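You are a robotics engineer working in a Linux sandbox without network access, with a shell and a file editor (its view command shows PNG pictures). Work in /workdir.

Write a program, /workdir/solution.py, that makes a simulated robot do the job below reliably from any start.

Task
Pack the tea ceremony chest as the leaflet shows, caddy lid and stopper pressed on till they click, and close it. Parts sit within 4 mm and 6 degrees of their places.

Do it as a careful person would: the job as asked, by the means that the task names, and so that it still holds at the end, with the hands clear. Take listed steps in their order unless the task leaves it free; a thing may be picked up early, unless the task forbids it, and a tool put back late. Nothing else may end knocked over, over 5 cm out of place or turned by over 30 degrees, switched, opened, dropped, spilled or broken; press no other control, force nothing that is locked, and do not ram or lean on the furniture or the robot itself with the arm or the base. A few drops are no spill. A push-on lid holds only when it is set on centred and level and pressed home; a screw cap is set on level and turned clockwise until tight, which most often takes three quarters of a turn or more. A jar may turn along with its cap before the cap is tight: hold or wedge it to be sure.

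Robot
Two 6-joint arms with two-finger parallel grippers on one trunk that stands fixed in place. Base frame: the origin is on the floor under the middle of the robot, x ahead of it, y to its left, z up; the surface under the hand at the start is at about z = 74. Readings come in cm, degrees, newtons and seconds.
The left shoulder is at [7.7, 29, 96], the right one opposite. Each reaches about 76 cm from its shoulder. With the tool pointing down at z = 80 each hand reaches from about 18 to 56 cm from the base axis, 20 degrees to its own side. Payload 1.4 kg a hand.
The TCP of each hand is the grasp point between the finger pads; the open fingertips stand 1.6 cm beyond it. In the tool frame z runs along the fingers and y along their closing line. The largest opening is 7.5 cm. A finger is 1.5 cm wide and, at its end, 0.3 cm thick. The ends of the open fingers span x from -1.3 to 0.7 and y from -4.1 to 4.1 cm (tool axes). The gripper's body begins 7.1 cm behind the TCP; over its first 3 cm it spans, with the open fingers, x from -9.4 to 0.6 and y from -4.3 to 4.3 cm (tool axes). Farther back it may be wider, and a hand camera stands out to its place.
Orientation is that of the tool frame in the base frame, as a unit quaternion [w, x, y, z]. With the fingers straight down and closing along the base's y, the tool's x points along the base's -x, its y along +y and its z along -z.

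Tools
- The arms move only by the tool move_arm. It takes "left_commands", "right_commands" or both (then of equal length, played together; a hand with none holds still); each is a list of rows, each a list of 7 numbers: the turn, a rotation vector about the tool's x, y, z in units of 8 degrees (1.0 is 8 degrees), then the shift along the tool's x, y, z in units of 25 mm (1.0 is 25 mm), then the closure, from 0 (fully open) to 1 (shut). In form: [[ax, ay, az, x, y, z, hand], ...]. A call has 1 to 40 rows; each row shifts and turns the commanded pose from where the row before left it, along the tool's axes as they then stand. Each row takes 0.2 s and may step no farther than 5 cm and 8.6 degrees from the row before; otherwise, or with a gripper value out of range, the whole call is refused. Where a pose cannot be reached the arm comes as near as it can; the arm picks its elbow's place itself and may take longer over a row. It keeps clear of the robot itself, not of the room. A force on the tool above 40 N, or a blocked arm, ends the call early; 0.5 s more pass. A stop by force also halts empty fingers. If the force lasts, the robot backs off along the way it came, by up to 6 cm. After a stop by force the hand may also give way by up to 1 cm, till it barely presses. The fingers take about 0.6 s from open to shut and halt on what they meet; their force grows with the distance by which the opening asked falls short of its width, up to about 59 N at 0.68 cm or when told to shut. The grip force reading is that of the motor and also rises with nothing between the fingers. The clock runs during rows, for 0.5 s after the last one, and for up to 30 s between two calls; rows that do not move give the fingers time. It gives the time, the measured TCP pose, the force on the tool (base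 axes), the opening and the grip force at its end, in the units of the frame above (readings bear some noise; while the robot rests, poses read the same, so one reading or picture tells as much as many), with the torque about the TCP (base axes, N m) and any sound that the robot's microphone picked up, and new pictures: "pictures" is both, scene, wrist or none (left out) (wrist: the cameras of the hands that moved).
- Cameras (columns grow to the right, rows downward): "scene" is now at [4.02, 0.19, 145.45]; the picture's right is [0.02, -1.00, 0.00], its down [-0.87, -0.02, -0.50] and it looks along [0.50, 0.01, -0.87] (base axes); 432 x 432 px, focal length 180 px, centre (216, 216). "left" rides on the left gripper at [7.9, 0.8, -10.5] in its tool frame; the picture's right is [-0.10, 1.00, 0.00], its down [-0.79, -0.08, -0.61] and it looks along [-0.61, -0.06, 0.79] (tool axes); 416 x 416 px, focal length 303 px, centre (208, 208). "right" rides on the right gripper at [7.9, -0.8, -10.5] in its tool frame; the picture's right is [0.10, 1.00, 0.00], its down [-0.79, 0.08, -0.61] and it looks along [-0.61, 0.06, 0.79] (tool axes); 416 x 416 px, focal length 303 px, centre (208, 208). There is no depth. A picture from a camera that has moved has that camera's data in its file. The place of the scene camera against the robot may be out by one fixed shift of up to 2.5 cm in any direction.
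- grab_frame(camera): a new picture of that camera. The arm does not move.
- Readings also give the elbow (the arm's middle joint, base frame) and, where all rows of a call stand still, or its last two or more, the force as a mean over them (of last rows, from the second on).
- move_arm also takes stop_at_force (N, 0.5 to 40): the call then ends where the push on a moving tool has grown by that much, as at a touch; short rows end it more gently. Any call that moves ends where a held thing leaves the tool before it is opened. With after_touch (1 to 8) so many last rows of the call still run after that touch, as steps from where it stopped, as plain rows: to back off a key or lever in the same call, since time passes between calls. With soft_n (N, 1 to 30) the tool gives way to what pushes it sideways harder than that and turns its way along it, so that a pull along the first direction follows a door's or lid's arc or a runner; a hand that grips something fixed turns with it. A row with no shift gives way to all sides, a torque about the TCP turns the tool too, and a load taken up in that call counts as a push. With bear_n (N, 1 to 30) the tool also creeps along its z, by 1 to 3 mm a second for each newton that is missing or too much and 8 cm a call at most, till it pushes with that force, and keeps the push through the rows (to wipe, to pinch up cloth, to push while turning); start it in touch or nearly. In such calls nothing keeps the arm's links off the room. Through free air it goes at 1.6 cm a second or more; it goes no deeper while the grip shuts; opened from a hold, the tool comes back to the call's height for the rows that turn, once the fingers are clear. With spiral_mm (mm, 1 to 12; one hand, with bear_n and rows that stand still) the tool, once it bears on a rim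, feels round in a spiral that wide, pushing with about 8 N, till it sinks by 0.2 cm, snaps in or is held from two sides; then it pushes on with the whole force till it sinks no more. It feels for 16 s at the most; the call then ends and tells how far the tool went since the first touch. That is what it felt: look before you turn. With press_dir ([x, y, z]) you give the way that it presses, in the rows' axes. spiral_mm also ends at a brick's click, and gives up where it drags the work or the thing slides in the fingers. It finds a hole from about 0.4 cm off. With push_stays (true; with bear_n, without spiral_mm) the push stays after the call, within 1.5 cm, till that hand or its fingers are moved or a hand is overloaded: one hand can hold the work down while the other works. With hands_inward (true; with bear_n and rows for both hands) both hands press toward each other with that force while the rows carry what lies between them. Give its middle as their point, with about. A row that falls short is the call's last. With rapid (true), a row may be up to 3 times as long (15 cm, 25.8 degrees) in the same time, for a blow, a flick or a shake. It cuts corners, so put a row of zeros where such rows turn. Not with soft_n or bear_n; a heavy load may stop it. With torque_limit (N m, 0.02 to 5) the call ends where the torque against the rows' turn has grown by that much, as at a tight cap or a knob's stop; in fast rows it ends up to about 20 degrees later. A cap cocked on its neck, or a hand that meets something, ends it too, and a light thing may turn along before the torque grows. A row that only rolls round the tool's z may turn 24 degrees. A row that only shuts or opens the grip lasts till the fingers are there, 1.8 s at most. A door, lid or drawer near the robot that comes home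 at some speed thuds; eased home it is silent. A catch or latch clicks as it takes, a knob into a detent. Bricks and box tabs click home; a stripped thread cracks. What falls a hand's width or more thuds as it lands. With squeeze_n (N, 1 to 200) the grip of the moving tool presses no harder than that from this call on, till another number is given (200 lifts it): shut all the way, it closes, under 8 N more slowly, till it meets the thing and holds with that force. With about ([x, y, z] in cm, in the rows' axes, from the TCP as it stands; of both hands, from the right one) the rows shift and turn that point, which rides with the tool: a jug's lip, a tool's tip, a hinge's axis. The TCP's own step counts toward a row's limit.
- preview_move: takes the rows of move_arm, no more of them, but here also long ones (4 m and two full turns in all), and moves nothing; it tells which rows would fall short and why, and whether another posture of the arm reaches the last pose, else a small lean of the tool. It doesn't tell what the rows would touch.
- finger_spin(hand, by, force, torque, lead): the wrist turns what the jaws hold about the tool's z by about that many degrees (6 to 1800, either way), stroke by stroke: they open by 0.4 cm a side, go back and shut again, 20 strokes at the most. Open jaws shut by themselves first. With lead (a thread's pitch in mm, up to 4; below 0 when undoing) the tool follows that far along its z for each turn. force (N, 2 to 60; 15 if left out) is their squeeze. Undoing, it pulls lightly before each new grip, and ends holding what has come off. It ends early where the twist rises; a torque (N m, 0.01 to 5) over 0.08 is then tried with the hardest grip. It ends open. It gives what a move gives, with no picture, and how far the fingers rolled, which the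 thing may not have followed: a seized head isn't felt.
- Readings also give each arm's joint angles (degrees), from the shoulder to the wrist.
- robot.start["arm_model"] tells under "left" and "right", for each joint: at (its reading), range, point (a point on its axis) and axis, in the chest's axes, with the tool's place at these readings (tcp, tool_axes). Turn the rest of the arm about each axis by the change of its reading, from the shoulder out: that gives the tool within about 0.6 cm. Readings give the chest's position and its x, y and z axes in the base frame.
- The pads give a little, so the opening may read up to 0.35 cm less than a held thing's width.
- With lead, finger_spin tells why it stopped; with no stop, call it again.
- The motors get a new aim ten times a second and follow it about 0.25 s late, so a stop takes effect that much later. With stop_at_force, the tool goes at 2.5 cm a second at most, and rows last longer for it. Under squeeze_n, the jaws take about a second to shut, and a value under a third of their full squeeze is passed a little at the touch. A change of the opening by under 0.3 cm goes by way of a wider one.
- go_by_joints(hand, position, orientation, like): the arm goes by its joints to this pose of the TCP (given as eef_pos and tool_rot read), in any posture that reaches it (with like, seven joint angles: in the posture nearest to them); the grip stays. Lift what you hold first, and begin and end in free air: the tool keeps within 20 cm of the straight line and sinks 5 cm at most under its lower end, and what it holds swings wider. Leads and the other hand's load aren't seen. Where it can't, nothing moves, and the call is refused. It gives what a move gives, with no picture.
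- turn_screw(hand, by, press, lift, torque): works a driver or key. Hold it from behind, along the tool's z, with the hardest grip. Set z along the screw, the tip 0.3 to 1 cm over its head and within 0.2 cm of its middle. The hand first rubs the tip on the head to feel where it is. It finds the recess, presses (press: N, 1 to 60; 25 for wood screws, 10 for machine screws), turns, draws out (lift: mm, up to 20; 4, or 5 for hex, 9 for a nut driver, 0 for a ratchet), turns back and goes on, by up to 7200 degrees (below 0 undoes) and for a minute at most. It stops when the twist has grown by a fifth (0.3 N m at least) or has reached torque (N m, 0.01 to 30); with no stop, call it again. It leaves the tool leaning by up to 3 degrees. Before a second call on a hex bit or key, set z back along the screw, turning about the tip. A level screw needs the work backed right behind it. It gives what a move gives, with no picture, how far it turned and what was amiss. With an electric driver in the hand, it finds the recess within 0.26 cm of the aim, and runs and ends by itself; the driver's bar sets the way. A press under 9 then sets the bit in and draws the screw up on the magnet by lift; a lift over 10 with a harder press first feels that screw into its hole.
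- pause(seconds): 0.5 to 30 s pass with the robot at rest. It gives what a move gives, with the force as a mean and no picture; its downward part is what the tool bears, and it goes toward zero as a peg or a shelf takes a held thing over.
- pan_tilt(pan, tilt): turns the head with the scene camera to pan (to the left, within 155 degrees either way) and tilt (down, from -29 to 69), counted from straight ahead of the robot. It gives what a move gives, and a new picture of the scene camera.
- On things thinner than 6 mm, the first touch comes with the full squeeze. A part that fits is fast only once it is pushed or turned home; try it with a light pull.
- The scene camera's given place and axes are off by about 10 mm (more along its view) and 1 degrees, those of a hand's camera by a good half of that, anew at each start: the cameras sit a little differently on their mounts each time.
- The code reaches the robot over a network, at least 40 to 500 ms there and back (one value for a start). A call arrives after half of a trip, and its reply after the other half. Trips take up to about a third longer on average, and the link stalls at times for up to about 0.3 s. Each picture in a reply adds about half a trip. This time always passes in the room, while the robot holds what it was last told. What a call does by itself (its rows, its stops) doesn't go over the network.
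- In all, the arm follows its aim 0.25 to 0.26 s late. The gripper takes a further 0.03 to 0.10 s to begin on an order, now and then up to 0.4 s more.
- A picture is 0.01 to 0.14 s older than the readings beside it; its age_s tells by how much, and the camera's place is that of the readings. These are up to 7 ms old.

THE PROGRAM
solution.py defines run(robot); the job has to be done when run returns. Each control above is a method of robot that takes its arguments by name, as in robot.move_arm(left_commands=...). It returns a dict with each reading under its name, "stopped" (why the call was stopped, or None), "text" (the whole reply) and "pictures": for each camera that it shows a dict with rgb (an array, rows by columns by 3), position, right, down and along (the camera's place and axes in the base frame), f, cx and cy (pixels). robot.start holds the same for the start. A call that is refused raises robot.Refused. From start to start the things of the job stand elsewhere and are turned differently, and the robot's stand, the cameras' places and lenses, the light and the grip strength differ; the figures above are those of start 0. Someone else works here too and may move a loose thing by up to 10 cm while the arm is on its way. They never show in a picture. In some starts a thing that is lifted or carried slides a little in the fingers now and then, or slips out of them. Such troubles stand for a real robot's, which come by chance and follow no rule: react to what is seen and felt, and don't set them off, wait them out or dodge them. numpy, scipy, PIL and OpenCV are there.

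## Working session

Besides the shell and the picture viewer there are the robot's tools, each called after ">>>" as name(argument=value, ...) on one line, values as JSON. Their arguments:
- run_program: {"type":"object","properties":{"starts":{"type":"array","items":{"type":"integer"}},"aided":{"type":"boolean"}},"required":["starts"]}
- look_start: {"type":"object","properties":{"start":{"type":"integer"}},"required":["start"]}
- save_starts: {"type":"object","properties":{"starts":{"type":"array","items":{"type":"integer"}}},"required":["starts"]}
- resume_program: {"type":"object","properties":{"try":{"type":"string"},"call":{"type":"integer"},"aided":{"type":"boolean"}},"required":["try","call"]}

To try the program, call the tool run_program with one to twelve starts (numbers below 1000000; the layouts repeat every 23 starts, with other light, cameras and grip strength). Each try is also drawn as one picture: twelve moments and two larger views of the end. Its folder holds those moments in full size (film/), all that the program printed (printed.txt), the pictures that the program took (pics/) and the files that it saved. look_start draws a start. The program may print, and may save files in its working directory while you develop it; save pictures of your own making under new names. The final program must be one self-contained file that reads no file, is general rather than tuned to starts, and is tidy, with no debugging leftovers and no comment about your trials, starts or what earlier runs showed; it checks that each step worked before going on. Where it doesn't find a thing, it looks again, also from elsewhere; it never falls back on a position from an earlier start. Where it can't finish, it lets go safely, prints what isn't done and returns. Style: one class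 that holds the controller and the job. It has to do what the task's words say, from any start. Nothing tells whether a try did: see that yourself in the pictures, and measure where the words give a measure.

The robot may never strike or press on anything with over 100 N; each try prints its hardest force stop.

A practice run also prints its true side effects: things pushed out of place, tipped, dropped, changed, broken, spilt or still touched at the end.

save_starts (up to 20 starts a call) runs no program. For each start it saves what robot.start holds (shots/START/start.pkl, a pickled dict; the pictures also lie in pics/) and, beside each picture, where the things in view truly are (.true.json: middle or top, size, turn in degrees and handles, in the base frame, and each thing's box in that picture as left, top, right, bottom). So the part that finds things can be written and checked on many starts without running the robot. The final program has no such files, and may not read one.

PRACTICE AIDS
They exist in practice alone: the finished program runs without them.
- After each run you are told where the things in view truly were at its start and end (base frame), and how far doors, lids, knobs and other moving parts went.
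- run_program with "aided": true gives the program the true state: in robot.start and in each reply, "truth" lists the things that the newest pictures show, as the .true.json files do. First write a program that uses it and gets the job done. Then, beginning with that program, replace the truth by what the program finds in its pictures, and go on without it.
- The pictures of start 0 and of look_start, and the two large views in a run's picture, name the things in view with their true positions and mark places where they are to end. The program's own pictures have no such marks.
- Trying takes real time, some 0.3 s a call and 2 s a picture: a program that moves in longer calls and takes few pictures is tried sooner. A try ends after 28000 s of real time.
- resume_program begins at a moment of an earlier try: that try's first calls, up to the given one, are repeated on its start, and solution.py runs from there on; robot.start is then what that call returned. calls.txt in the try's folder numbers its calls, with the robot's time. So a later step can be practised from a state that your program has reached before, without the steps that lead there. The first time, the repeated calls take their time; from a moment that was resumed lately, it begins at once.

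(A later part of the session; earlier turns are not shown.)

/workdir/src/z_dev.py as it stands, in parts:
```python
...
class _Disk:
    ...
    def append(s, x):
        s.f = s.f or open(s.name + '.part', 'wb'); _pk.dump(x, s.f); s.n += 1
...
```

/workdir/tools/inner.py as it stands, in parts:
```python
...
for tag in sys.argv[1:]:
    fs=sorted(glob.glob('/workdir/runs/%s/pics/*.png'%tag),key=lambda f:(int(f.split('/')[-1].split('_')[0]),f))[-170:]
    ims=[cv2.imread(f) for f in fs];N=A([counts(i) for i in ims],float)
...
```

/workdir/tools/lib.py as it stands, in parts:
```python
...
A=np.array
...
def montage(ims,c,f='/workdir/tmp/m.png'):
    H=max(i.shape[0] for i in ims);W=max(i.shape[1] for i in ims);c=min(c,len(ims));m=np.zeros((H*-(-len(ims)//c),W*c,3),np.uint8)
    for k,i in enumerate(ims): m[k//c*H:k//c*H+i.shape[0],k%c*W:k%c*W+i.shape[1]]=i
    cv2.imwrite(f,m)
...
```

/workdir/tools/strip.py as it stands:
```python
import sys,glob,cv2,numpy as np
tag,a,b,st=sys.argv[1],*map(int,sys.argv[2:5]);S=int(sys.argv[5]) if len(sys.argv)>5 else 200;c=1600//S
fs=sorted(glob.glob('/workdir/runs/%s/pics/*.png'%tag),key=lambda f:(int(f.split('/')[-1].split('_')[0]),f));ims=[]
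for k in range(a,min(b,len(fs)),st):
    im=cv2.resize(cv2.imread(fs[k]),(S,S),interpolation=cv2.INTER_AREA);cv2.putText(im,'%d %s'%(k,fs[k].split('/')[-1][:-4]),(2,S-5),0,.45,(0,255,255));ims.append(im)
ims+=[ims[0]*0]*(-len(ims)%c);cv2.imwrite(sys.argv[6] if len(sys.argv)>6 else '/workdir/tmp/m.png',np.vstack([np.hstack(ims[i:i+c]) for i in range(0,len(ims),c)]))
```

>>> run_program(starts=[1012,1013,1014,1015,1016,1017,1018,1019,1020,1021,1022,1023])

```text
start 1012: the program ran to its end; ended at 1108 s after 660 calls; force stops 0; side effects: none; picture: runs/039_start1012/film.png
truly, at the start (base frame, cm): tea chest middle [53.0, 2.0, 79.3], turned -90.0 degrees; matcha bowl middle [50.7, -19.8, 77.8], turned -92.0 degrees; purple pad middle [61.2, -28.2, 75.4], turned -44.0 degrees; red caddy middle [35.5, -21.2, 76.6], turned -111.0 degrees; black tube middle [36.3, -37.4, 76.9], turned 83.0 degrees; bamboo whisk middle [30.2, -30.0, 78.4], turned -21.0 degrees; blue sweets jar middle [27.6, -19.4, 77.5], turned 174.0 degrees; pink holder middle [26.1, 27.4, 76.0], turned -70.0 degrees; linen roll middle [52.1, -37.2, 77.0], turned 94.0 degrees; upper tier middle [53.0, 27.2, 76.6], turned -90.0 degrees; scoop case middle [38.1, 36.6, 75.8], turned 78.0 degrees; folded hand fan middle [33.0, 28.0, 75.8], turned -90.0 degrees; chest lid middle [35.0, 2.0, 76.3], turned -90.0 degrees; caddy lid middle [44.8, -36.5, 75.6], turned 123.0 degrees; straw stopper middle [63.8, -33.7, 75.1], turned -162.0 degrees; green work board middle [44.5, 2.0, 74.9], turned -90.0 degrees
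truly, at the end (base frame, cm): tea chest middle [39.6, -0.9, 79.3], turned -89.0 degrees; upper tier middle [39.5, -0.9, 84.6], turned -89.0 degrees; chest lid middle [39.5, -1.0, 86.9], turned -89.0 degrees; green work board middle [44.5, 2.0, 74.9], turned -90.0 degrees
The tube is in: 1.2 mm, 1.3 degrees off.
The bowl is in: 0.7 mm, 0.6 degrees off.
The holder is in: 1.0 mm, 0.5 degrees off.
The jar is in: 1.2 mm, 0.1 degrees off.
The stopper is in: 0.6 mm, 0.4 degrees off.
The pad is in: 1.2 mm, 0.8 degrees off.
The whisk is in: 1.6 mm, 1.0 degrees off.
The caddy is in: 0.5 mm, 0.4 degrees off.
The linen is in: 1.2 mm, 0.7 degrees off.
The cap is in: 1.4 mm, 0.7 degrees off.
The tier is in: 1.6 mm, 0.1 degrees off.
The fan is in: 1.2 mm, 0.2 degrees off.
The case is in: 2.0 mm, 0.4 degrees off.
The lid is in: 0.7 mm, 0.2 degrees off.
The chest is packed and closed.

start 1013: the program ran to its end; ended at 1086 s after 720 calls; force stops 0; side effects: none; picture: runs/039_start1013/film.png
truly, at the start (base frame, cm): tea chest middle [53.0, 2.0, 79.3], turned -90.0 degrees; matcha bowl middle [54.5, -22.0, 77.8], turned 12.0 degrees; purple pad middle [73.3, -24.2, 74.4], turned -113.0 degrees; red caddy middle [38.5, -16.0, 76.6], turned 174.0 degrees; black tube middle [59.0, -37.7, 76.5], turned 31.0 degrees; bamboo whisk middle [43.9, -41.2, 77.4], turned 89.0 degrees; blue sweets jar middle [44.3, -28.7, 77.5], turned 37.0 degrees; pink holder middle [30.7, 21.3, 77.0], turned 38.0 degrees; linen roll middle [31.7, -32.3, 78.0], turned 39.0 degrees; upper tier middle [53.0, 27.2, 76.6], turned -90.0 degrees; scoop case middle [40.5, 29.5, 75.8], turned -90.0 degrees; folded hand fan middle [31.9, 35.1, 75.8], turned -99.0 degrees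; chest lid middle [35.0, 2.0, 76.3], turned -90.0 degrees; caddy lid middle [26.8, -15.2, 75.8], turned 152.0 degrees; straw stopper middle [26.1, -35.7, 75.1], turned 127.0 degrees; green work board middle [44.5, 2.0, 74.9], turned -90.0 degrees
truly, at the end (base frame, cm): tea chest middle [40.2, -1.0, 79.3], turned -90.0 degrees; upper tier middle [40.2, -1.0, 84.6], turned -90.0 degrees; chest lid middle [40.2, -1.1, 86.9], turned -90.0 degrees; green work board middle [44.5, 2.0, 74.9], turned -90.0 degrees
The tube is in: 0.9 mm, 1.7 degrees off.
The bowl is in: 0.6 mm, 0.9 degrees off.
The holder is in: 1.3 mm, 0.6 degrees off.
The jar is in: 1.1 mm, 1.9 degrees off.
The stopper is in: 2.4 mm, 0.4 degrees off.
The pad is in: 1.1 mm, 1.5 degrees off.
The whisk is in: 2.8 mm, 1.9 degrees off.
The caddy is in: 0.4 mm, 0.3 degrees off.
The linen is in: 1.2 mm, 0.4 degrees off.
The cap is in: 2.1 mm, 0.4 degrees off.
The tier is in: 0.2 mm, 0.3 degrees off.
The fan is in: 0.9 mm, 0.4 degrees off.
The case is in: 1.1 mm, 0.2 degrees off.
The lid is in: 1.2 mm, 0.2 degrees off.
The chest is packed and closed.

start 1014: the program ran to its end; ended at 1193 s after 686 calls; force stops 0; side effects: none; picture: runs/039_start1014/film.png
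truly, at the start (base frame, cm): tea chest middle [53.0, 2.0, 79.3], turned -90.0 degrees; matcha bowl middle [51.3, -17.5, 77.8], turned -90.0 degrees; purple pad middle [31.9, -27.4, 75.4], turned 138.0 degrees; red caddy middle [43.9, -31.4, 76.6], turned 148.0 degrees; bamboo whisk middle [41.9, -24.7, 78.4], turned 21.0 degrees; blue sweets jar middle [55.7, -25.9, 77.5], turned 77.0 degrees; pink holder middle [32.0, 26.6, 77.0], turned -1.0 degrees; linen roll middle [28.5, -18.9, 78.0], turned 17.0 degrees; upper tier middle [53.0, 27.2, 76.6], turned -90.0 degrees; scoop case middle [38.5, 33.2, 75.8], turned 74.0 degrees; folded hand fan middle [25.6, 26.6, 74.9], turned 85.0 degrees; chest lid middle [35.0, 2.0, 76.3], turned -90.0 degrees; caddy lid middle [41.5, -39.4, 75.0], turned -33.0 degrees; straw stopper middle [35.8, -22.3, 76.1], turned -92.0 degrees; green work board middle [44.5, 2.0, 74.9], turned -90.0 degrees
truly, at the end (base frame, cm): tea chest middle [41.0, -0.7, 79.3], turned -90.0 degrees; upper tier middle [41.0, -0.8, 84.6], turned -90.0 degrees; chest lid middle [40.9, -0.8, 86.9], turned -90.0 degrees; green work board middle [44.5, 2.0, 74.9], turned -90.0 degrees
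The tube is in: 0.9 mm, 2.3 degrees off.
The bowl is in: 1.2 mm, 0.8 degrees off.
The holder is in: 0.6 mm, 0.8 degrees off.
The jar is in: 1.3 mm, 0.6 degrees off.
The stopper is in: 2.0 mm, 0.1 degrees off.
The pad is in: 2.0 mm, 0.9 degrees off.
The whisk is in: 1.2 mm, 1.2 degrees off.
The caddy is in: 0.4 mm, 0.4 degrees off.
The linen is in: 1.4 mm, 0.5 degrees off.
Trying again: the cap is not where it was
The cap is in: 0.9 mm, 0.5 degrees off.
The tier is in: 1.1 mm, 0.2 degrees off.
The fan is in: 3.3 mm, 0.8 degrees off.
The case is in: 1.2 mm, 0.4 degrees off.
The lid is in: 0.8 mm, 0.3 degrees off.
The chest is packed and closed.

start 1015: the program ran to its end; ended at 1540 s after 1053 calls; force stops 0; side effects: none; picture: runs/039_start1015/film.png
truly, at the start (base frame, cm): tea chest middle [53.0, 2.0, 79.3], turned -90.0 degrees; matcha bowl middle [51.3, -17.5, 77.8], turned -90.0 degrees; purple pad middle [52.0, -35.9, 75.1], turned -162.0 degrees; red caddy middle [40.8, -15.0, 76.6], turned -90.0 degrees; black tube middle [63.9, -24.5, 76.9], turned 168.0 degrees; bamboo whisk middle [42.4, -23.6, 78.4], turned 38.0 degrees; blue sweets jar middle [64.4, -34.0, 76.5], turned -64.0 degrees; pink holder middle [26.0, 24.4, 76.0], turned -152.0 degrees; linen roll middle [25.1, -29.2, 77.0], turned 155.0 degrees; upper tier middle [53.0, 27.2, 76.6], turned -90.0 degrees; scoop case middle [39.1, 35.3, 75.8], turned 83.0 degrees; folded hand fan middle [33.7, 37.8, 75.8], turned -91.0 degrees; chest lid middle [33.6, 2.8, 76.3], turned 90.0 degrees; caddy lid middle [29.6, -41.0, 75.0], turned -160.0 degrees; straw stopper middle [45.9, -40.9, 75.1], turned 151.0 degrees; green work board middle [44.5, 2.0, 74.9], turned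 -90.0 degrees
truly, at the end (base frame, cm): tea chest middle [39.8, -2.0, 79.3], turned -93.0 degrees; upper tier middle [39.8, -2.1, 84.6], turned -93.0 degrees; chest lid middle [39.8, -2.2, 86.9], turned 87.0 degrees; green work board middle [44.5, 1.9, 74.9], turned -90.0 degrees
Trying again: the chest is not where it was
The tube is in: 1.1 mm, 0.9 degrees off.
The bowl is in: 0.8 mm, 0.7 degrees off.
The holder is in: 0.9 mm, 0.7 degrees off.
The jar is in: 1.1 mm, 0.7 degrees off.
The stopper is in: 0.4 mm, 1.1 degrees off.
Trying again: the pad is blocked from this side
The pad is in: 2.1 mm, 1.0 degrees off.
The whisk is in: 1.0 mm, 1.2 degrees off.
Trying again: the caddy is blocked from this side
The caddy is in: 0.9 mm, 1.0 degrees off.
The linen is in: 0.7 mm, 0.4 degrees off.
The cap is in: 2.2 mm, 1.0 degrees off.
The tier is in: 1.3 mm, 0.3 degrees off.
The fan is in: 1.1 mm, 0.6 degrees off.
The case is in: 1.5 mm, 1.6 degrees off.
The lid is in: 0.7 mm, 0.4 degrees off.
The chest is packed and closed.

start 1016: the program ran to its end; ended at 1176 s after 746 calls; force stops 0; side effects: none; picture: runs/039_start1016/film.png
truly, at the start (base frame, cm): tea chest middle [52.6, 4.6, 79.3], turned -88.0 degrees; matcha bowl middle [41.2, -40.4, 76.8], turned 0.0 degrees; purple pad middle [50.6, -25.0, 75.4], turned 70.0 degrees; red caddy middle [41.0, -12.7, 76.6], turned -88.0 degrees; black tube middle [33.2, -23.7, 77.5], turned -147.0 degrees; bamboo whisk middle [56.7, -14.9, 78.4], turned -71.0 degrees; blue sweets jar middle [48.7, -15.3, 77.5], turned -86.0 degrees; pink holder middle [25.1, 19.8, 76.0], turned -29.0 degrees; linen roll middle [57.6, -22.7, 78.0], turned -177.0 degrees; upper tier middle [51.8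, 29.8, 76.6], turned -88.0 degrees; scoop case middle [39.2, 31.7, 75.8], turned -88.0 degrees; folded hand fan middle [35.4, 31.8, 75.8], turned 96.0 degrees; chest lid middle [34.6, 4.1, 76.3], turned -88.0 degrees; caddy lid middle [62.5, -37.5, 75.0], turned -80.0 degrees; straw stopper middle [29.9, -30.8, 76.1], turned 174.0 degrees; green work board middle [44.1, 4.4, 74.9], turned -88.0 degrees
truly, at the end (base frame, cm): tea chest middle [41.5, 2.1, 79.3], turned -87.0 degrees; upper tier middle [41.6, 2.1, 84.6], turned -87.0 degrees; chest lid middle [41.5, 2.0, 86.9], turned -87.0 degrees; green work board middle [44.1, 4.4, 74.9], turned -88.0 degrees
The tube is in: 1.4 mm, 0.3 degrees off.
The bowl is in: 0.8 mm, 0.8 degrees off.
The holder is in: 0.6 mm, 0.7 degrees off.
The jar is in: 0.5 mm, 0.5 degrees off.
The stopper is in: 0.7 mm, 0.3 degrees off.
The pad is in: 1.7 mm, 2.0 degrees off.
The whisk is in: 0.5 mm, 0.5 degrees off.
Trying again: the caddy slipped out of the fingers
The caddy is in: 0.7 mm, 0.3 degrees off.
The linen is in: 0.9 mm, 0.8 degrees off.
The cap is in: 1.7 mm, 0.2 degrees off.
The tier is in: 1.5 mm, 0.1 degrees off.
The fan is in: 1.5 mm, 0.3 degrees off.
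The case is in: 1.5 mm, 0.9 degrees off.
The lid is in: 1.7 mm, 0.3 degrees off.
The chest is packed and closed.

start 1017: the program ran to its end; ended at 1291 s after 727 calls; force stops 0; side effects: none; picture: runs/039_start1017/film.png
truly, at the start (base frame, cm): tea chest middle [57.2, 9.5, 79.3], turned -89.0 degrees; matcha bowl middle [53.7, -9.0, 77.8], turned 8.0 degrees; purple pad middle [57.9, -26.5, 75.4], turned 12.0 degrees; red caddy middle [66.0, -40.5, 75.6], turned 48.0 degrees; black tube middle [48.6, -29.5, 77.0], turned -32.0 degrees; bamboo whisk middle [33.9, -26.0, 78.4], turned -164.0 degrees; blue sweets jar middle [39.5, -21.2, 77.5], turned 176.0 degrees; pink holder middle [32.0, 27.4, 77.0], turned -46.0 degrees; linen roll middle [54.0, -18.6, 78.0], turned -5.0 degrees; upper tier middle [56.6, 34.7, 76.6], turned -89.0 degrees; scoop case middle [44.1, 36.7, 75.8], turned -89.0 degrees; folded hand fan middle [36.6, 35.0, 75.8], turned -89.0 degrees; chest lid middle [39.2, 9.0, 76.3], turned -89.0 degrees; caddy lid middle [36.2, -34.2, 75.0], turned -140.0 degrees
truly, at the end (base frame, cm): tea chest middle [36.3, 6.7, 79.3], turned -88.0 degrees; upper tier middle [36.3, 6.7, 84.6], turned -88.0 degrees; chest lid middle [36.3, 6.7, 86.9], turned -88.0 degrees; green work board middle [48.7, 9.3, 74.9], turned -89.0 degrees
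The tube is in: 1.0 mm, 0.7 degrees off.
The bowl is in: 1.1 mm, 0.6 degrees off.
The holder is in: 0.6 mm, 0.5 degrees off.
The jar is in: 0.6 mm, 0.7 degrees off.
The stopper is in: 1.2 mm, 0.4 degrees off.
The pad is in: 1.5 mm, 0.6 degrees off.
The whisk is in: 1.3 mm, 0.7 degrees off.
The caddy is in: 0.9 mm, 1.4 degrees off.
The linen is in: 0.7 mm, 0.9 degrees off.
The cap is in: 1.8 mm, 1.5 degrees off.
The tier is in: 1.5 mm, 0.1 degrees off.
The fan is in: 1.3 mm, 0.3 degrees off.
The case is in: 1.1 mm, 0.7 degrees off.
The lid is in: 1.1 mm, 0.2 degrees off.
The chest is packed and closed.

start 1018: the program ran to its end; ended at 1198 s after 684 calls; force stops 0; side effects: none; picture: runs/039_start1018/film.png
truly, at the start (base frame, cm): tea chest middle [58.0, -3.0, 79.3], turned -90.0 degrees; matcha bowl middle [45.0, -43.1, 76.8], turned -175.0 degrees; purple pad middle [74.7, -43.2, 74.4], turned -30.0 degrees; red caddy middle [32.8, -19.0, 76.6], turned -10.0 degrees; black tube middle [61.0, -36.6, 77.5], turned -28.0 degrees; bamboo whisk middle [56.6, -22.7, 78.4], turned 67.0 degrees; blue sweets jar middle [47.0, -18.3, 77.5], turned 131.0 degrees; pink holder middle [30.5, 23.5, 76.0], turned -127.0 degrees; linen roll middle [57.2, -43.4, 77.0], turned 148.0 degrees; upper tier middle [58.0, 22.2, 76.6], turned -90.0 degrees; scoop case middle [46.4, 27.4, 75.8], turned 85.0 degrees; folded hand fan middle [40.8, 18.3, 75.8], turned -80.0 degrees; chest lid middle [40.0, -3.0, 76.3], turned -90.0 degrees; caddy lid middle [45.8, -28.0, 76.0], turned -90.0 degrees; straw stopper middle [34.2, -25.0, 76.1], turned -85.0 degrees; green work board middle [49.5, -3.0, 74.9], turned -90.0 degrees
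truly, at the end (base frame, cm): tea chest middle [40.6, -3.2, 79.3], turned -91.0 degrees; upper tier middle [40.5, -3.2, 84.6], turned -91.0 degrees; chest lid middle [40.5, -3.2, 86.9], turned -91.0 degrees; green work board middle [49.5, -3.0, 74.9], turned -90.0 degrees
The tube is in: 1.0 mm, 1.0 degrees off.
Trying again: the bowl is not where it was
The bowl is in: 1.2 mm, 0.8 degrees off.
The holder is in: 0.9 mm, 0.7 degrees off.
The jar is in: 0.8 mm, 0.9 degrees off.
The stopper is in: 1.7 mm, 0.3 degrees off.
The pad is in: 1.2 mm, 1.5 degrees off.
The whisk is in: 1.5 mm, 0.4 degrees off.
The caddy is in: 0.6 mm, 0.7 degrees off.
The linen is in: 1.1 mm, 1.2 degrees off.
The cap is in: 1.7 mm, 1.3 degrees off.
The tier is in: 1.4 mm, 0.1 degrees off.
The fan is in: 1.0 mm, 1.3 degrees off.
The case is in: 0.9 mm, 0.5 degrees off.
The lid is in: 0.7 mm, 0.3 degrees off.
The chest is packed and closed.

start 1019: the program ran to its end; ended at 1154 s after 689 calls; force stops 0; side effects: none; picture: runs/039_start1019/film.png
truly, at the start (base frame, cm): tea chest middle [53.0, 2.0, 79.3], turned -90.0 degrees; matcha bowl middle [55.7, -18.6, 77.8], turned -18.0 degrees; purple pad middle [62.6, -33.4, 75.1], turned 101.0 degrees; red caddy middle [38.7, -23.2, 76.6], turned -91.0 degrees; black tube middle [55.2, -32.6, 77.5], turned 94.0 degrees; bamboo whisk middle [25.7, -25.4, 77.4], turned -9.0 degrees; blue sweets jar middle [29.1, -18.9, 77.5], turned 172.0 degrees; pink holder middle [28.3, 33.9, 77.0], turned -53.0 degrees; linen roll middle [32.9, -29.9, 78.0], turned -105.0 degrees; upper tier middle [53.0, 27.2, 76.6], turned -90.0 degrees; scoop case middle [39.2, 38.7, 75.8], turned 70.0 degrees; folded hand fan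 middle [33.0, 28.0, 75.8], turned -90.0 degrees; chest lid middle [35.0, 2.0, 76.3], turned -90.0 degrees; caddy lid middle [41.1, -41.7, 75.0], turned 90.0 degrees; green work board middle [44.5, 2.0, 74.9], turned -90.0 degrees
truly, at the end (base frame, cm): tea chest middle [38.9, -0.9, 79.3], turned -89.0 degrees; upper tier middle [38.9, -0.9, 84.6], turned -89.0 degrees; chest lid middle [39.0, -1.0, 86.9], turned -89.0 degrees; green work board middle [44.5, 2.0, 74.9], turned -90.0 degrees
Trying again: the chest is not where it was
The tube is in: 1.3 mm, 1.6 degrees off.
The bowl is in: 1.3 mm, 0.7 degrees off.
The holder is in: 0.7 mm, 0.7 degrees off.
The jar is in: 0.6 mm, 1.1 degrees off.
The stopper is in: 0.9 mm, 0.2 degrees off.
The pad is in: 1.6 mm, 0.3 degrees off.
The whisk is in: 1.0 mm, 2.1 degrees off.
The caddy is in: 1.0 mm, 0.3 degrees off.
The linen is in: 1.3 mm, 1.6 degrees off.
The cap is in: 1.7 mm, 2.0 degrees off.
The tier is in: 0.7 mm, 0.2 degrees off.
The fan is in: 1.3 mm, 2.1 degrees off.
The case is in: 1.6 mm, 0.5 degrees off.
The lid is in: 1.7 mm, 0.1 degrees off.
The chest is packed and closed.

start 1020: the program ran to its end; ended at 1073 s after 688 calls; force stops 0; side effects: none; picture: runs/039_start1020/film.png
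truly, at the start (base frame, cm): tea chest middle [53.0, -3.0, 79.3], turned -90.0 degrees; matcha bowl middle [50.2, -22.8, 77.8], turned 83.0 degrees; purple pad middle [49.5, -42.1, 74.4], turned -56.0 degrees; red caddy middle [32.6, -25.0, 76.6], turned -76.0 degrees; black tube middle [66.6, -36.6, 76.0], turned 83.0 degrees; bamboo whisk middle [34.7, -35.0, 78.4], turned 159.0 degrees; blue sweets jar middle [39.2, -42.5, 76.5], turned -172.0 degrees; pink holder middle [51.5, 14.0, 77.0], turned -21.0 degrees; linen roll middle [46.5, -34.7, 78.0], turned -158.0 degrees; upper tier middle [56.9, 30.2, 76.6], turned 9.0 degrees; scoop case middle [40.5, 24.5, 75.8], turned -90.0 degrees; folded hand fan middle [37.1, 30.5, 75.8], turned 90.0 degrees; chest lid middle [35.0, -3.0, 76.3], turned -90.0 degrees; caddy lid middle [27.0, -41.7, 75.5], turned 1.0 degrees; straw stopper middle [38.9, -30.4, 76.1], turned 119.0 degrees; green work board middle [44.5, -3.0, 74.9], turned -90.0 degrees
truly, at the end (base frame, cm): tea chest middle [40.7, -1.5, 79.3], turned -89.0 degrees; upper tier middle [40.6, -1.5, 84.6], turned -89.0 degrees; chest lid middle [40.6, -1.6, 86.9], turned -89.0 degrees; green work board middle [44.5, -3.0, 74.9], turned -90.0 degrees
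Trying again: the chest is not where it was
The tube is in: 1.4 mm, 0.5 degrees off.
The bowl is in: 1.5 mm, 0.8 degrees off.
The holder is in: 1.0 mm, 0.6 degrees off.
The jar is in: 1.0 mm, 0.7 degrees off.
The stopper is in: 3.0 mm, 0.3 degrees off.
The pad is in: 1.8 mm, 0.9 degrees off.
The whisk is in: 1.3 mm, 0.5 degrees off.
The caddy is in: 0.6 mm, 0.2 degrees off.
The linen is in: 1.3 mm, 2.8 degrees off.
The cap is in: 2.3 mm, 2.1 degrees off.
The tier is in: 0.7 mm, 0.2 degrees off.
The fan is in: 1.7 mm, 1.3 degrees off.
The case is in: 2.3 mm, 0.2 degrees off.
The lid is in: 1.3 mm, 0.1 degrees off.
The chest is packed and closed.

start 1021: the program ran to its end; ended at 1404 s after 786 calls; force stops 0; side effects: none; picture: runs/039_start1021/film.png
truly, at the start (base frame, cm): tea chest middle [52.8, -2.2, 79.3], turned -91.0 degrees; matcha bowl middle [50.9, -21.7, 77.8], turned -91.0 degrees; purple pad middle [54.2, -33.3, 75.4], turned 90.0 degrees; red caddy middle [39.3, -26.2, 76.6], turned 41.0 degrees; black tube middle [57.7, -42.0, 76.5], turned 27.0 degrees; bamboo whisk middle [47.2, -44.6, 77.4], turned -102.0 degrees; blue sweets jar middle [25.1, -27.9, 77.0], turned 165.0 degrees; pink holder middle [58.9, 23.6, 77.0], turned 112.0 degrees; linen roll middle [39.7, -39.9, 77.0], turned 173.0 degrees; upper tier middle [46.3, 29.7, 76.6], turned 81.0 degrees; scoop case middle [28.6, 24.8, 75.8], turned 81.0 degrees; folded hand fan middle [33.2, 24.0, 75.8], turned -91.0 degrees; chest lid middle [34.8, -2.0, 76.3], turned -91.0 degrees; caddy lid middle [39.3, -33.6, 76.0], turned 171.0 degrees; straw stopper middle [28.5, -42.0, 74.9], turned -3.0 degrees; green work board middle [44.3, -2.1, 74.9], turned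 -91.0 degrees
truly, at the end (base frame, cm): tea chest middle [39.1, -1.4, 79.3], turned -91.0 degrees; upper tier middle [39.2, -1.5, 84.6], turned 89.0 degrees; chest lid middle [39.2, -1.6, 86.9], turned -91.0 degrees; green work board middle [44.3, -2.1, 74.9], turned -91.0 degrees
The tube is in: 0.1 mm, 1.3 degrees off.
The bowl is in: 1.2 mm, 0.9 degrees off.
The holder is in: 0.6 mm, 0.9 degrees off.
The jar is in: 1.9 mm, 1.2 degrees off.
Trying again: the stopper is not where it was
The stopper is in: 2.9 mm, 0.3 degrees off.
The pad is in: 2.8 mm, 1.3 degrees off.
The whisk is in: 1.4 mm, 0.6 degrees off.
The caddy is in: 2.0 mm, 0.4 degrees off.
The linen is in: 1.0 mm, 2.4 degrees off.
The cap is in: 2.2 mm, 0.8 degrees off.
The tier is in: 1.4 mm, 0.3 degrees off.
The fan is in: 1.8 mm, 1.0 degrees off.
The case is in: 0.6 mm, 0.2 degrees off.
The lid is in: 1.2 mm, 0.3 degrees off.
The chest is packed and closed.

start 1022: the program ran to its end; ended at 1245 s after 721 calls; force stops 0; side effects: none; picture: runs/039_start1022/film.png
truly, at the start (base frame, cm): tea chest middle [53.0, 12.3, 79.3], turned -90.0 degrees; matcha bowl middle [51.4, -7.2, 77.8], turned -90.0 degrees; purple pad middle [72.0, -14.5, 74.4], turned -63.0 degrees; red caddy middle [28.8, -28.3, 76.2], turned -18.0 degrees; black tube middle [36.7, -12.5, 77.5], turned 132.0 degrees; bamboo whisk middle [56.0, -24.4, 78.4], turned 6.0 degrees; blue sweets jar middle [63.6, -15.4, 76.5], turned -162.0 degrees; pink holder middle [40.8, 28.2, 77.0], turned -90.0 degrees; linen roll middle [48.8, -27.5, 77.0], turned -90.0 degrees; upper tier middle [52.8, 37.5, 76.6], turned -90.0 degrees; scoop case middle [41.3, 48.4, 75.8], turned 84.0 degrees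; folded hand fan middle [27.6, 35.3, 75.8], turned -78.0 degrees; chest lid middle [35.0, 12.2, 76.3], turned -90.0 degrees; caddy lid middle [46.0, -33.1, 75.0], turned 20.0 degrees; straw stopper middle [59.8, -2.0, 76.1], turned -51.0 degrees; green work board middle [44.5, 12.3, 74.9], turned -90.0 degrees
truly, at the end (base frame, cm): tea chest middle [41.4, 9.6, 79.3], turned -88.0 degrees; upper tier middle [41.4, 9.5, 84.6], turned -88.0 degrees; chest lid middle [41.5, 9.5, 86.9], turned -88.0 degrees; green work board middle [44.5, 12.3, 74.9], turned -90.0 degrees
The tube is in: 1.2 mm, 0.9 degrees off.
The bowl is in: 0.7 mm, 0.4 degrees off.
Trying again: the holder is not where it was
The holder is in: 1.1 mm, 0.3 degrees off.
The jar is in: 0.5 mm, 0.6 degrees off.
The stopper is in: 0.8 mm, 0.2 degrees off.
The pad is in: 0.3 mm, 1.5 degrees off.
The whisk is in: 0.3 mm, 0.6 degrees off.
The caddy is in: 1.3 mm, 0.8 degrees off.
The linen is in: 1.9 mm, 0.9 degrees off.
The cap is in: 3.2 mm, 1.3 degrees off.
The tier is in: 1.5 mm, 0.3 degrees off.
The fan is in: 0.9 mm, 0.5 degrees off.
The case is in: 1.5 mm, 0.2 degrees off.
The lid is in: 1.0 mm, 0.3 degrees off.
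The chest is packed and closed.

start 1023: the program ran to its end; ended at 1283 s after 710 calls; force stops 0; side effects: none; picture: runs/039_start1023/film.png
truly, at the start (base frame, cm): tea chest middle [53.0, 2.0, 79.3], turned -90.0 degrees; matcha bowl middle [50.1, -17.5, 77.8], turned 106.0 degrees; purple pad middle [45.6, -40.9, 74.4], turned 66.0 degrees; red caddy middle [63.1, -27.1, 76.1], turned 46.0 degrees; black tube middle [31.5, -26.8, 77.5], turned 132.0 degrees; bamboo whisk middle [53.2, -41.5, 77.4], turned -123.0 degrees; blue sweets jar middle [38.8, -16.4, 77.5], turned -100.0 degrees; pink holder middle [38.2, 24.3, 77.0], turned -147.0 degrees; linen roll middle [25.2, -26.1, 77.0], turned 70.0 degrees; upper tier middle [53.0, 27.2, 76.6], turned -90.0 degrees; scoop case middle [38.8, 37.2, 75.8], turned 99.0 degrees; folded hand fan middle [30.1, 30.9, 75.8], turned -100.0 degrees; chest lid middle [35.0, 2.0, 76.3], turned -90.0 degrees; caddy lid middle [30.0, -36.1, 75.7], turned 139.0 degrees; straw stopper middle [43.8, -34.9, 76.1], turned 135.0 degrees; green work board middle [44.5, 2.0, 74.9], turned -90.0 degrees
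truly, at the end (base frame, cm): tea chest middle [39.7, -0.6, 79.3], turned -89.0 degrees; upper tier middle [39.8, -0.7, 84.6], turned -89.0 degrees; chest lid middle [39.8, -0.7, 86.9], turned -89.0 degrees; green work board middle [44.5, 2.0, 74.9], turned -90.0 degrees
The tube is in: 1.7 mm, 1.1 degrees off.
The bowl is in: 1.5 mm, 0.8 degrees off.
The holder is in: 0.2 mm, 0.6 degrees off.
The jar is in: 0.5 mm, 2.3 degrees off.
The stopper is in: 1.3 mm, 0.5 degrees off.
The pad is in: 1.5 mm, 0.5 degrees off.
The whisk is in: 0.5 mm, 1.6 degrees off.
Trying again: the caddy is not where it was
The caddy is in: 1.2 mm, 0.3 degrees off.
The linen is in: 1.4 mm, 0.7 degrees off.
The cap is in: 2.3 mm, 1.3 degrees off.
The tier is in: 0.7 mm, 0.2 degrees off.
The fan is in: 0.8 mm, 1.1 degrees off.
The case is in: 1.6 mm, 1.3 degrees off.
The lid is in: 0.8 mm, 0.3 degrees off.
The chest is packed and closed.
```

```bash
cd /workdir/tools; cmp ../solution.py ../runs/039_start1012/solution.py && cp ../solution.py ../old/solution_039.py; cat > inner2.py <<'E'
from lib import *
def counts(im):
    b,g,r=np.moveaxis(np.log(cv2.GaussianBlur(im,(0,0),1.2)[::2,::2].astype(np.float32)+8),-1,0)
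    return [cv2.erode(m.astype(np.uint8),np.ones((3,3))).sum() for m in((r-g>.65)&(b-g>-.3),(b-r>.25)&(g-r>.05),(r-g>.5)&(b-g<-.55),(g-r>.08)&(b-g<-.5))]
out=[]
for tag in sys.argv[2:]:
    fs=sorted(glob.glob('/workdir/runs/%s/pics/*.png'%tag),key=lambda f:(int(f.split('/')[-1].split('_')[0]),f))[-150:]
    ims=[cv2.imread(f) for f in fs];N=A([counts(i) for i in ims],float)
    cap=np.flatnonzero((N[:,0]>330)&(N[:,2]<N[:,0])&(np.arange(len(N))<len(N)-44)).max()
    c=[k for k in range(cap-45,cap+1) if N[k,1]>25];low=c[-1] if c else cap
    o=np.flatnonzero(N[:-8,2]>250);top=max(o[-2:],key=lambda k:N[k,2])
    for k in (low,cap,top):
        im=cv2.resize(ims[k],(320,320),interpolation=cv2.INTER_AREA)[:240];im=(255*(im/255.)**.75).astype(np.uint8);cv2.putText(im,tag[9:]+' '+fs[k].split('/')[-1][:-4],(2,234),0,.5,(0,255,255));out.append(im)
montage(out,6,sys.argv[1])
E
python inner2.py /workdir/tmp/in.png 039_start10{12,13,14,15,16,17,18,19,20,21,22,23} && echo done
```

```text
done
```

View /workdir/tmp/in.png

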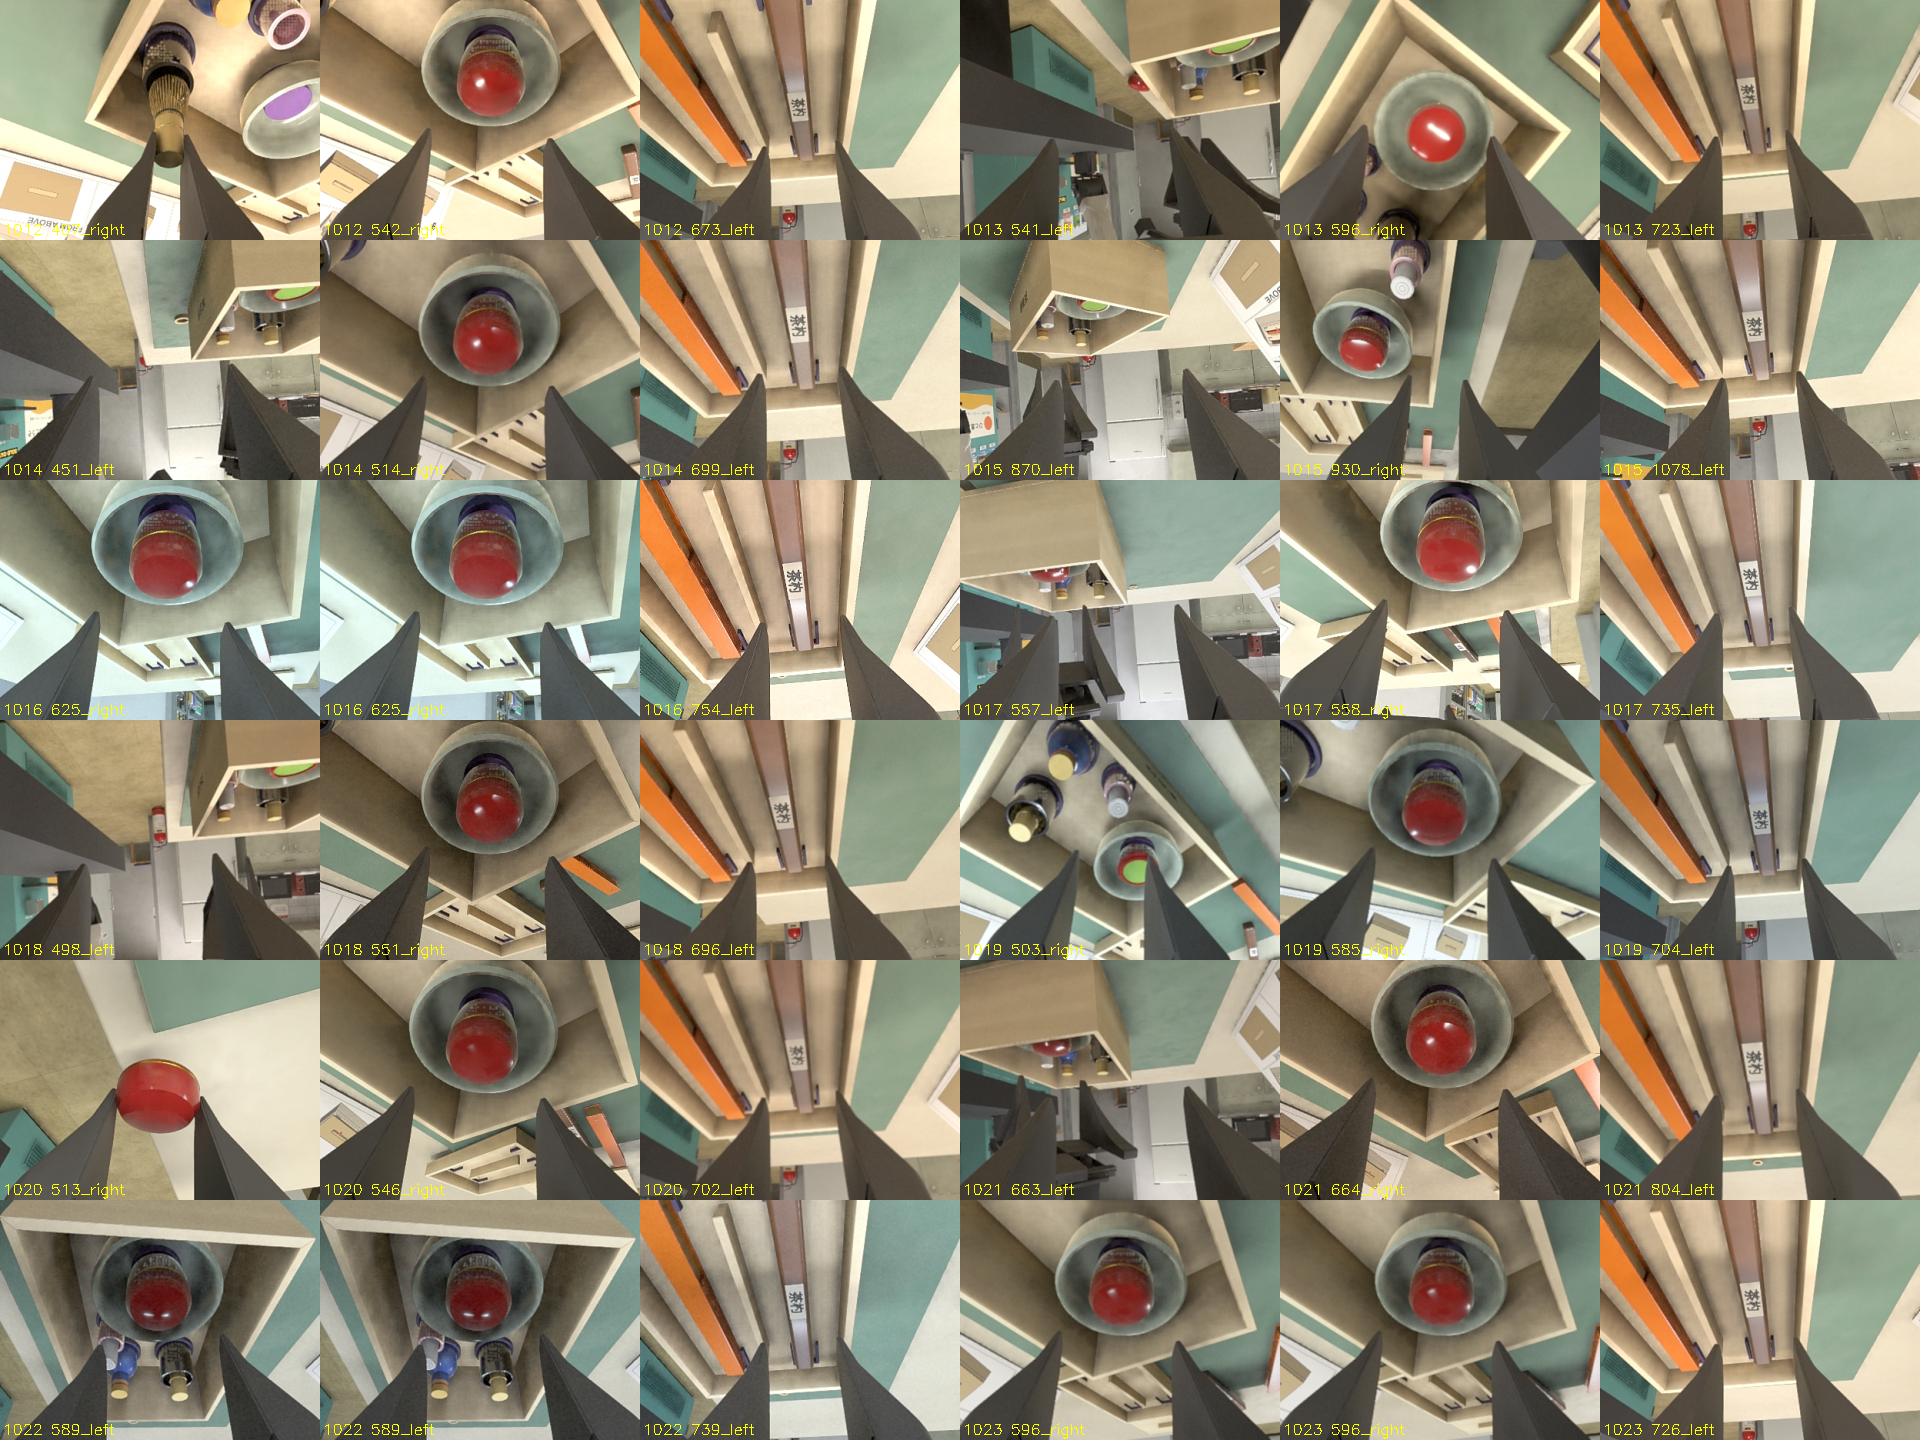

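View /workdir/runs/039_start1021/film.png

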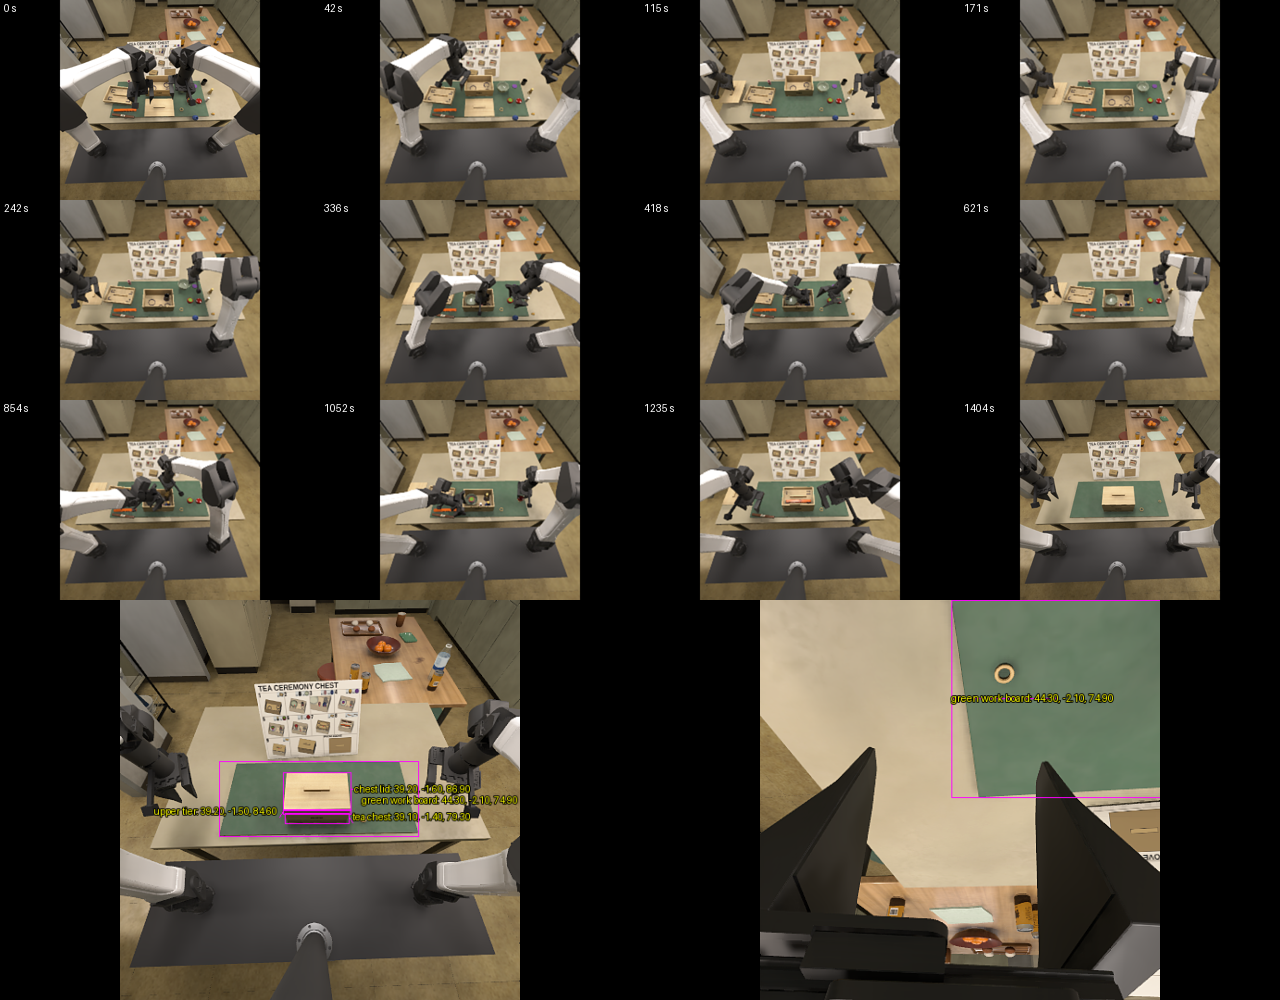

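```bash
cd /workdir/tools; cat > inner3.py <<'E'
from lib import *
exec(open('inner2.py').read().split('out=[]')[0])
out=[]
for tag in sys.argv[2:]:
    fs=sorted(glob.glob('/workdir/runs/%s/pics/*.png'%tag),key=lambda f:(int(f.split('/')[-1].split('_')[0]),f))[-150:]
    ims=[cv2.imread(f) for f in fs];N=A([counts(i) for i in ims],float)
    cap=np.flatnonzero((N[:,0]>330)&(N[:,2]<N[:,0])&(np.arange(len(N))<len(N)-44)).max()
    k=max(k for k in range(cap) if N[k-5:k+1,0].max()<200)
    for k in (k-3,k-2,k-1,k,cap-1,cap+4):
        im=cv2.resize(ims[k],(300,300),interpolation=cv2.INTER_AREA)[:220];im=(255*(im/255.)**.75).astype(np.uint8);cv2.putText(im,tag[9:]+' '+fs[k].split('/')[-1][:-4],(2,214),0,.5,(0,255,255));out.append(im)
montage(out,6,sys.argv[1])
E
python inner3.py /workdir/tmp/in.png 039_start10{12,16,20,23}; python strip.py 039_start1016 128 168 1 200 /workdir/tmp/s.png; echo ok
```

```text
okTraceback (most recent call last):
  File "/workdir/tools/inner3.py", line 8, in <module>
    k=max(k for k in range(cap) if N[k-5:k+1,0].max()<200)
  File "/workdir/tools/inner3.py", line 8, in <genexpr>
    k=max(k for k in range(cap) if N[k-5:k+1,0].max()<200)
                                   ~~~~~~~~~~~~~~~~^^
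    return umr_maximum(a, axis, None, out, keepdims, initial, where)
ValueError: zero-size array to reduction operation maximum which has no identity
```

View /workdir/tmp/in.png

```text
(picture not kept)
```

View /workdir/tmp/s.png

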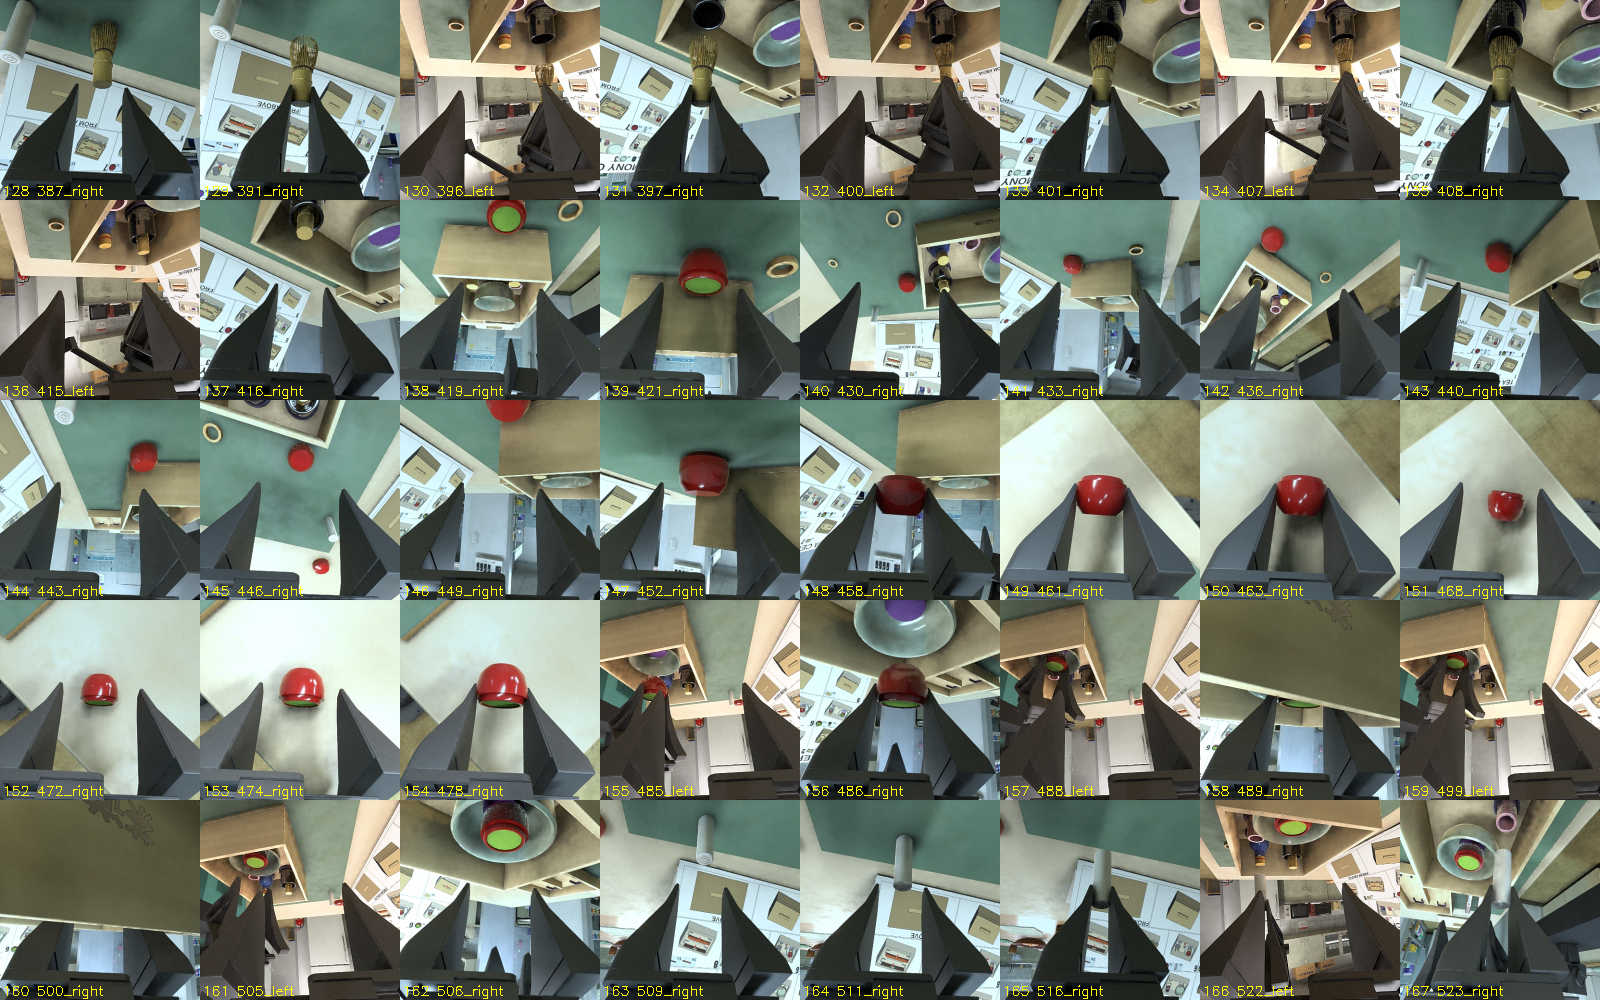

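```bash
cd /workdir/tools; sed -i 's/for k in range(cap) if/for k in range(5,cap) if/' inner3.py; rm -f ../tmp/in3.png; python inner3.py /workdir/tmp/in3.png 039_start10{12,16,20,21,23} && echo ok
```

```text
ok
```

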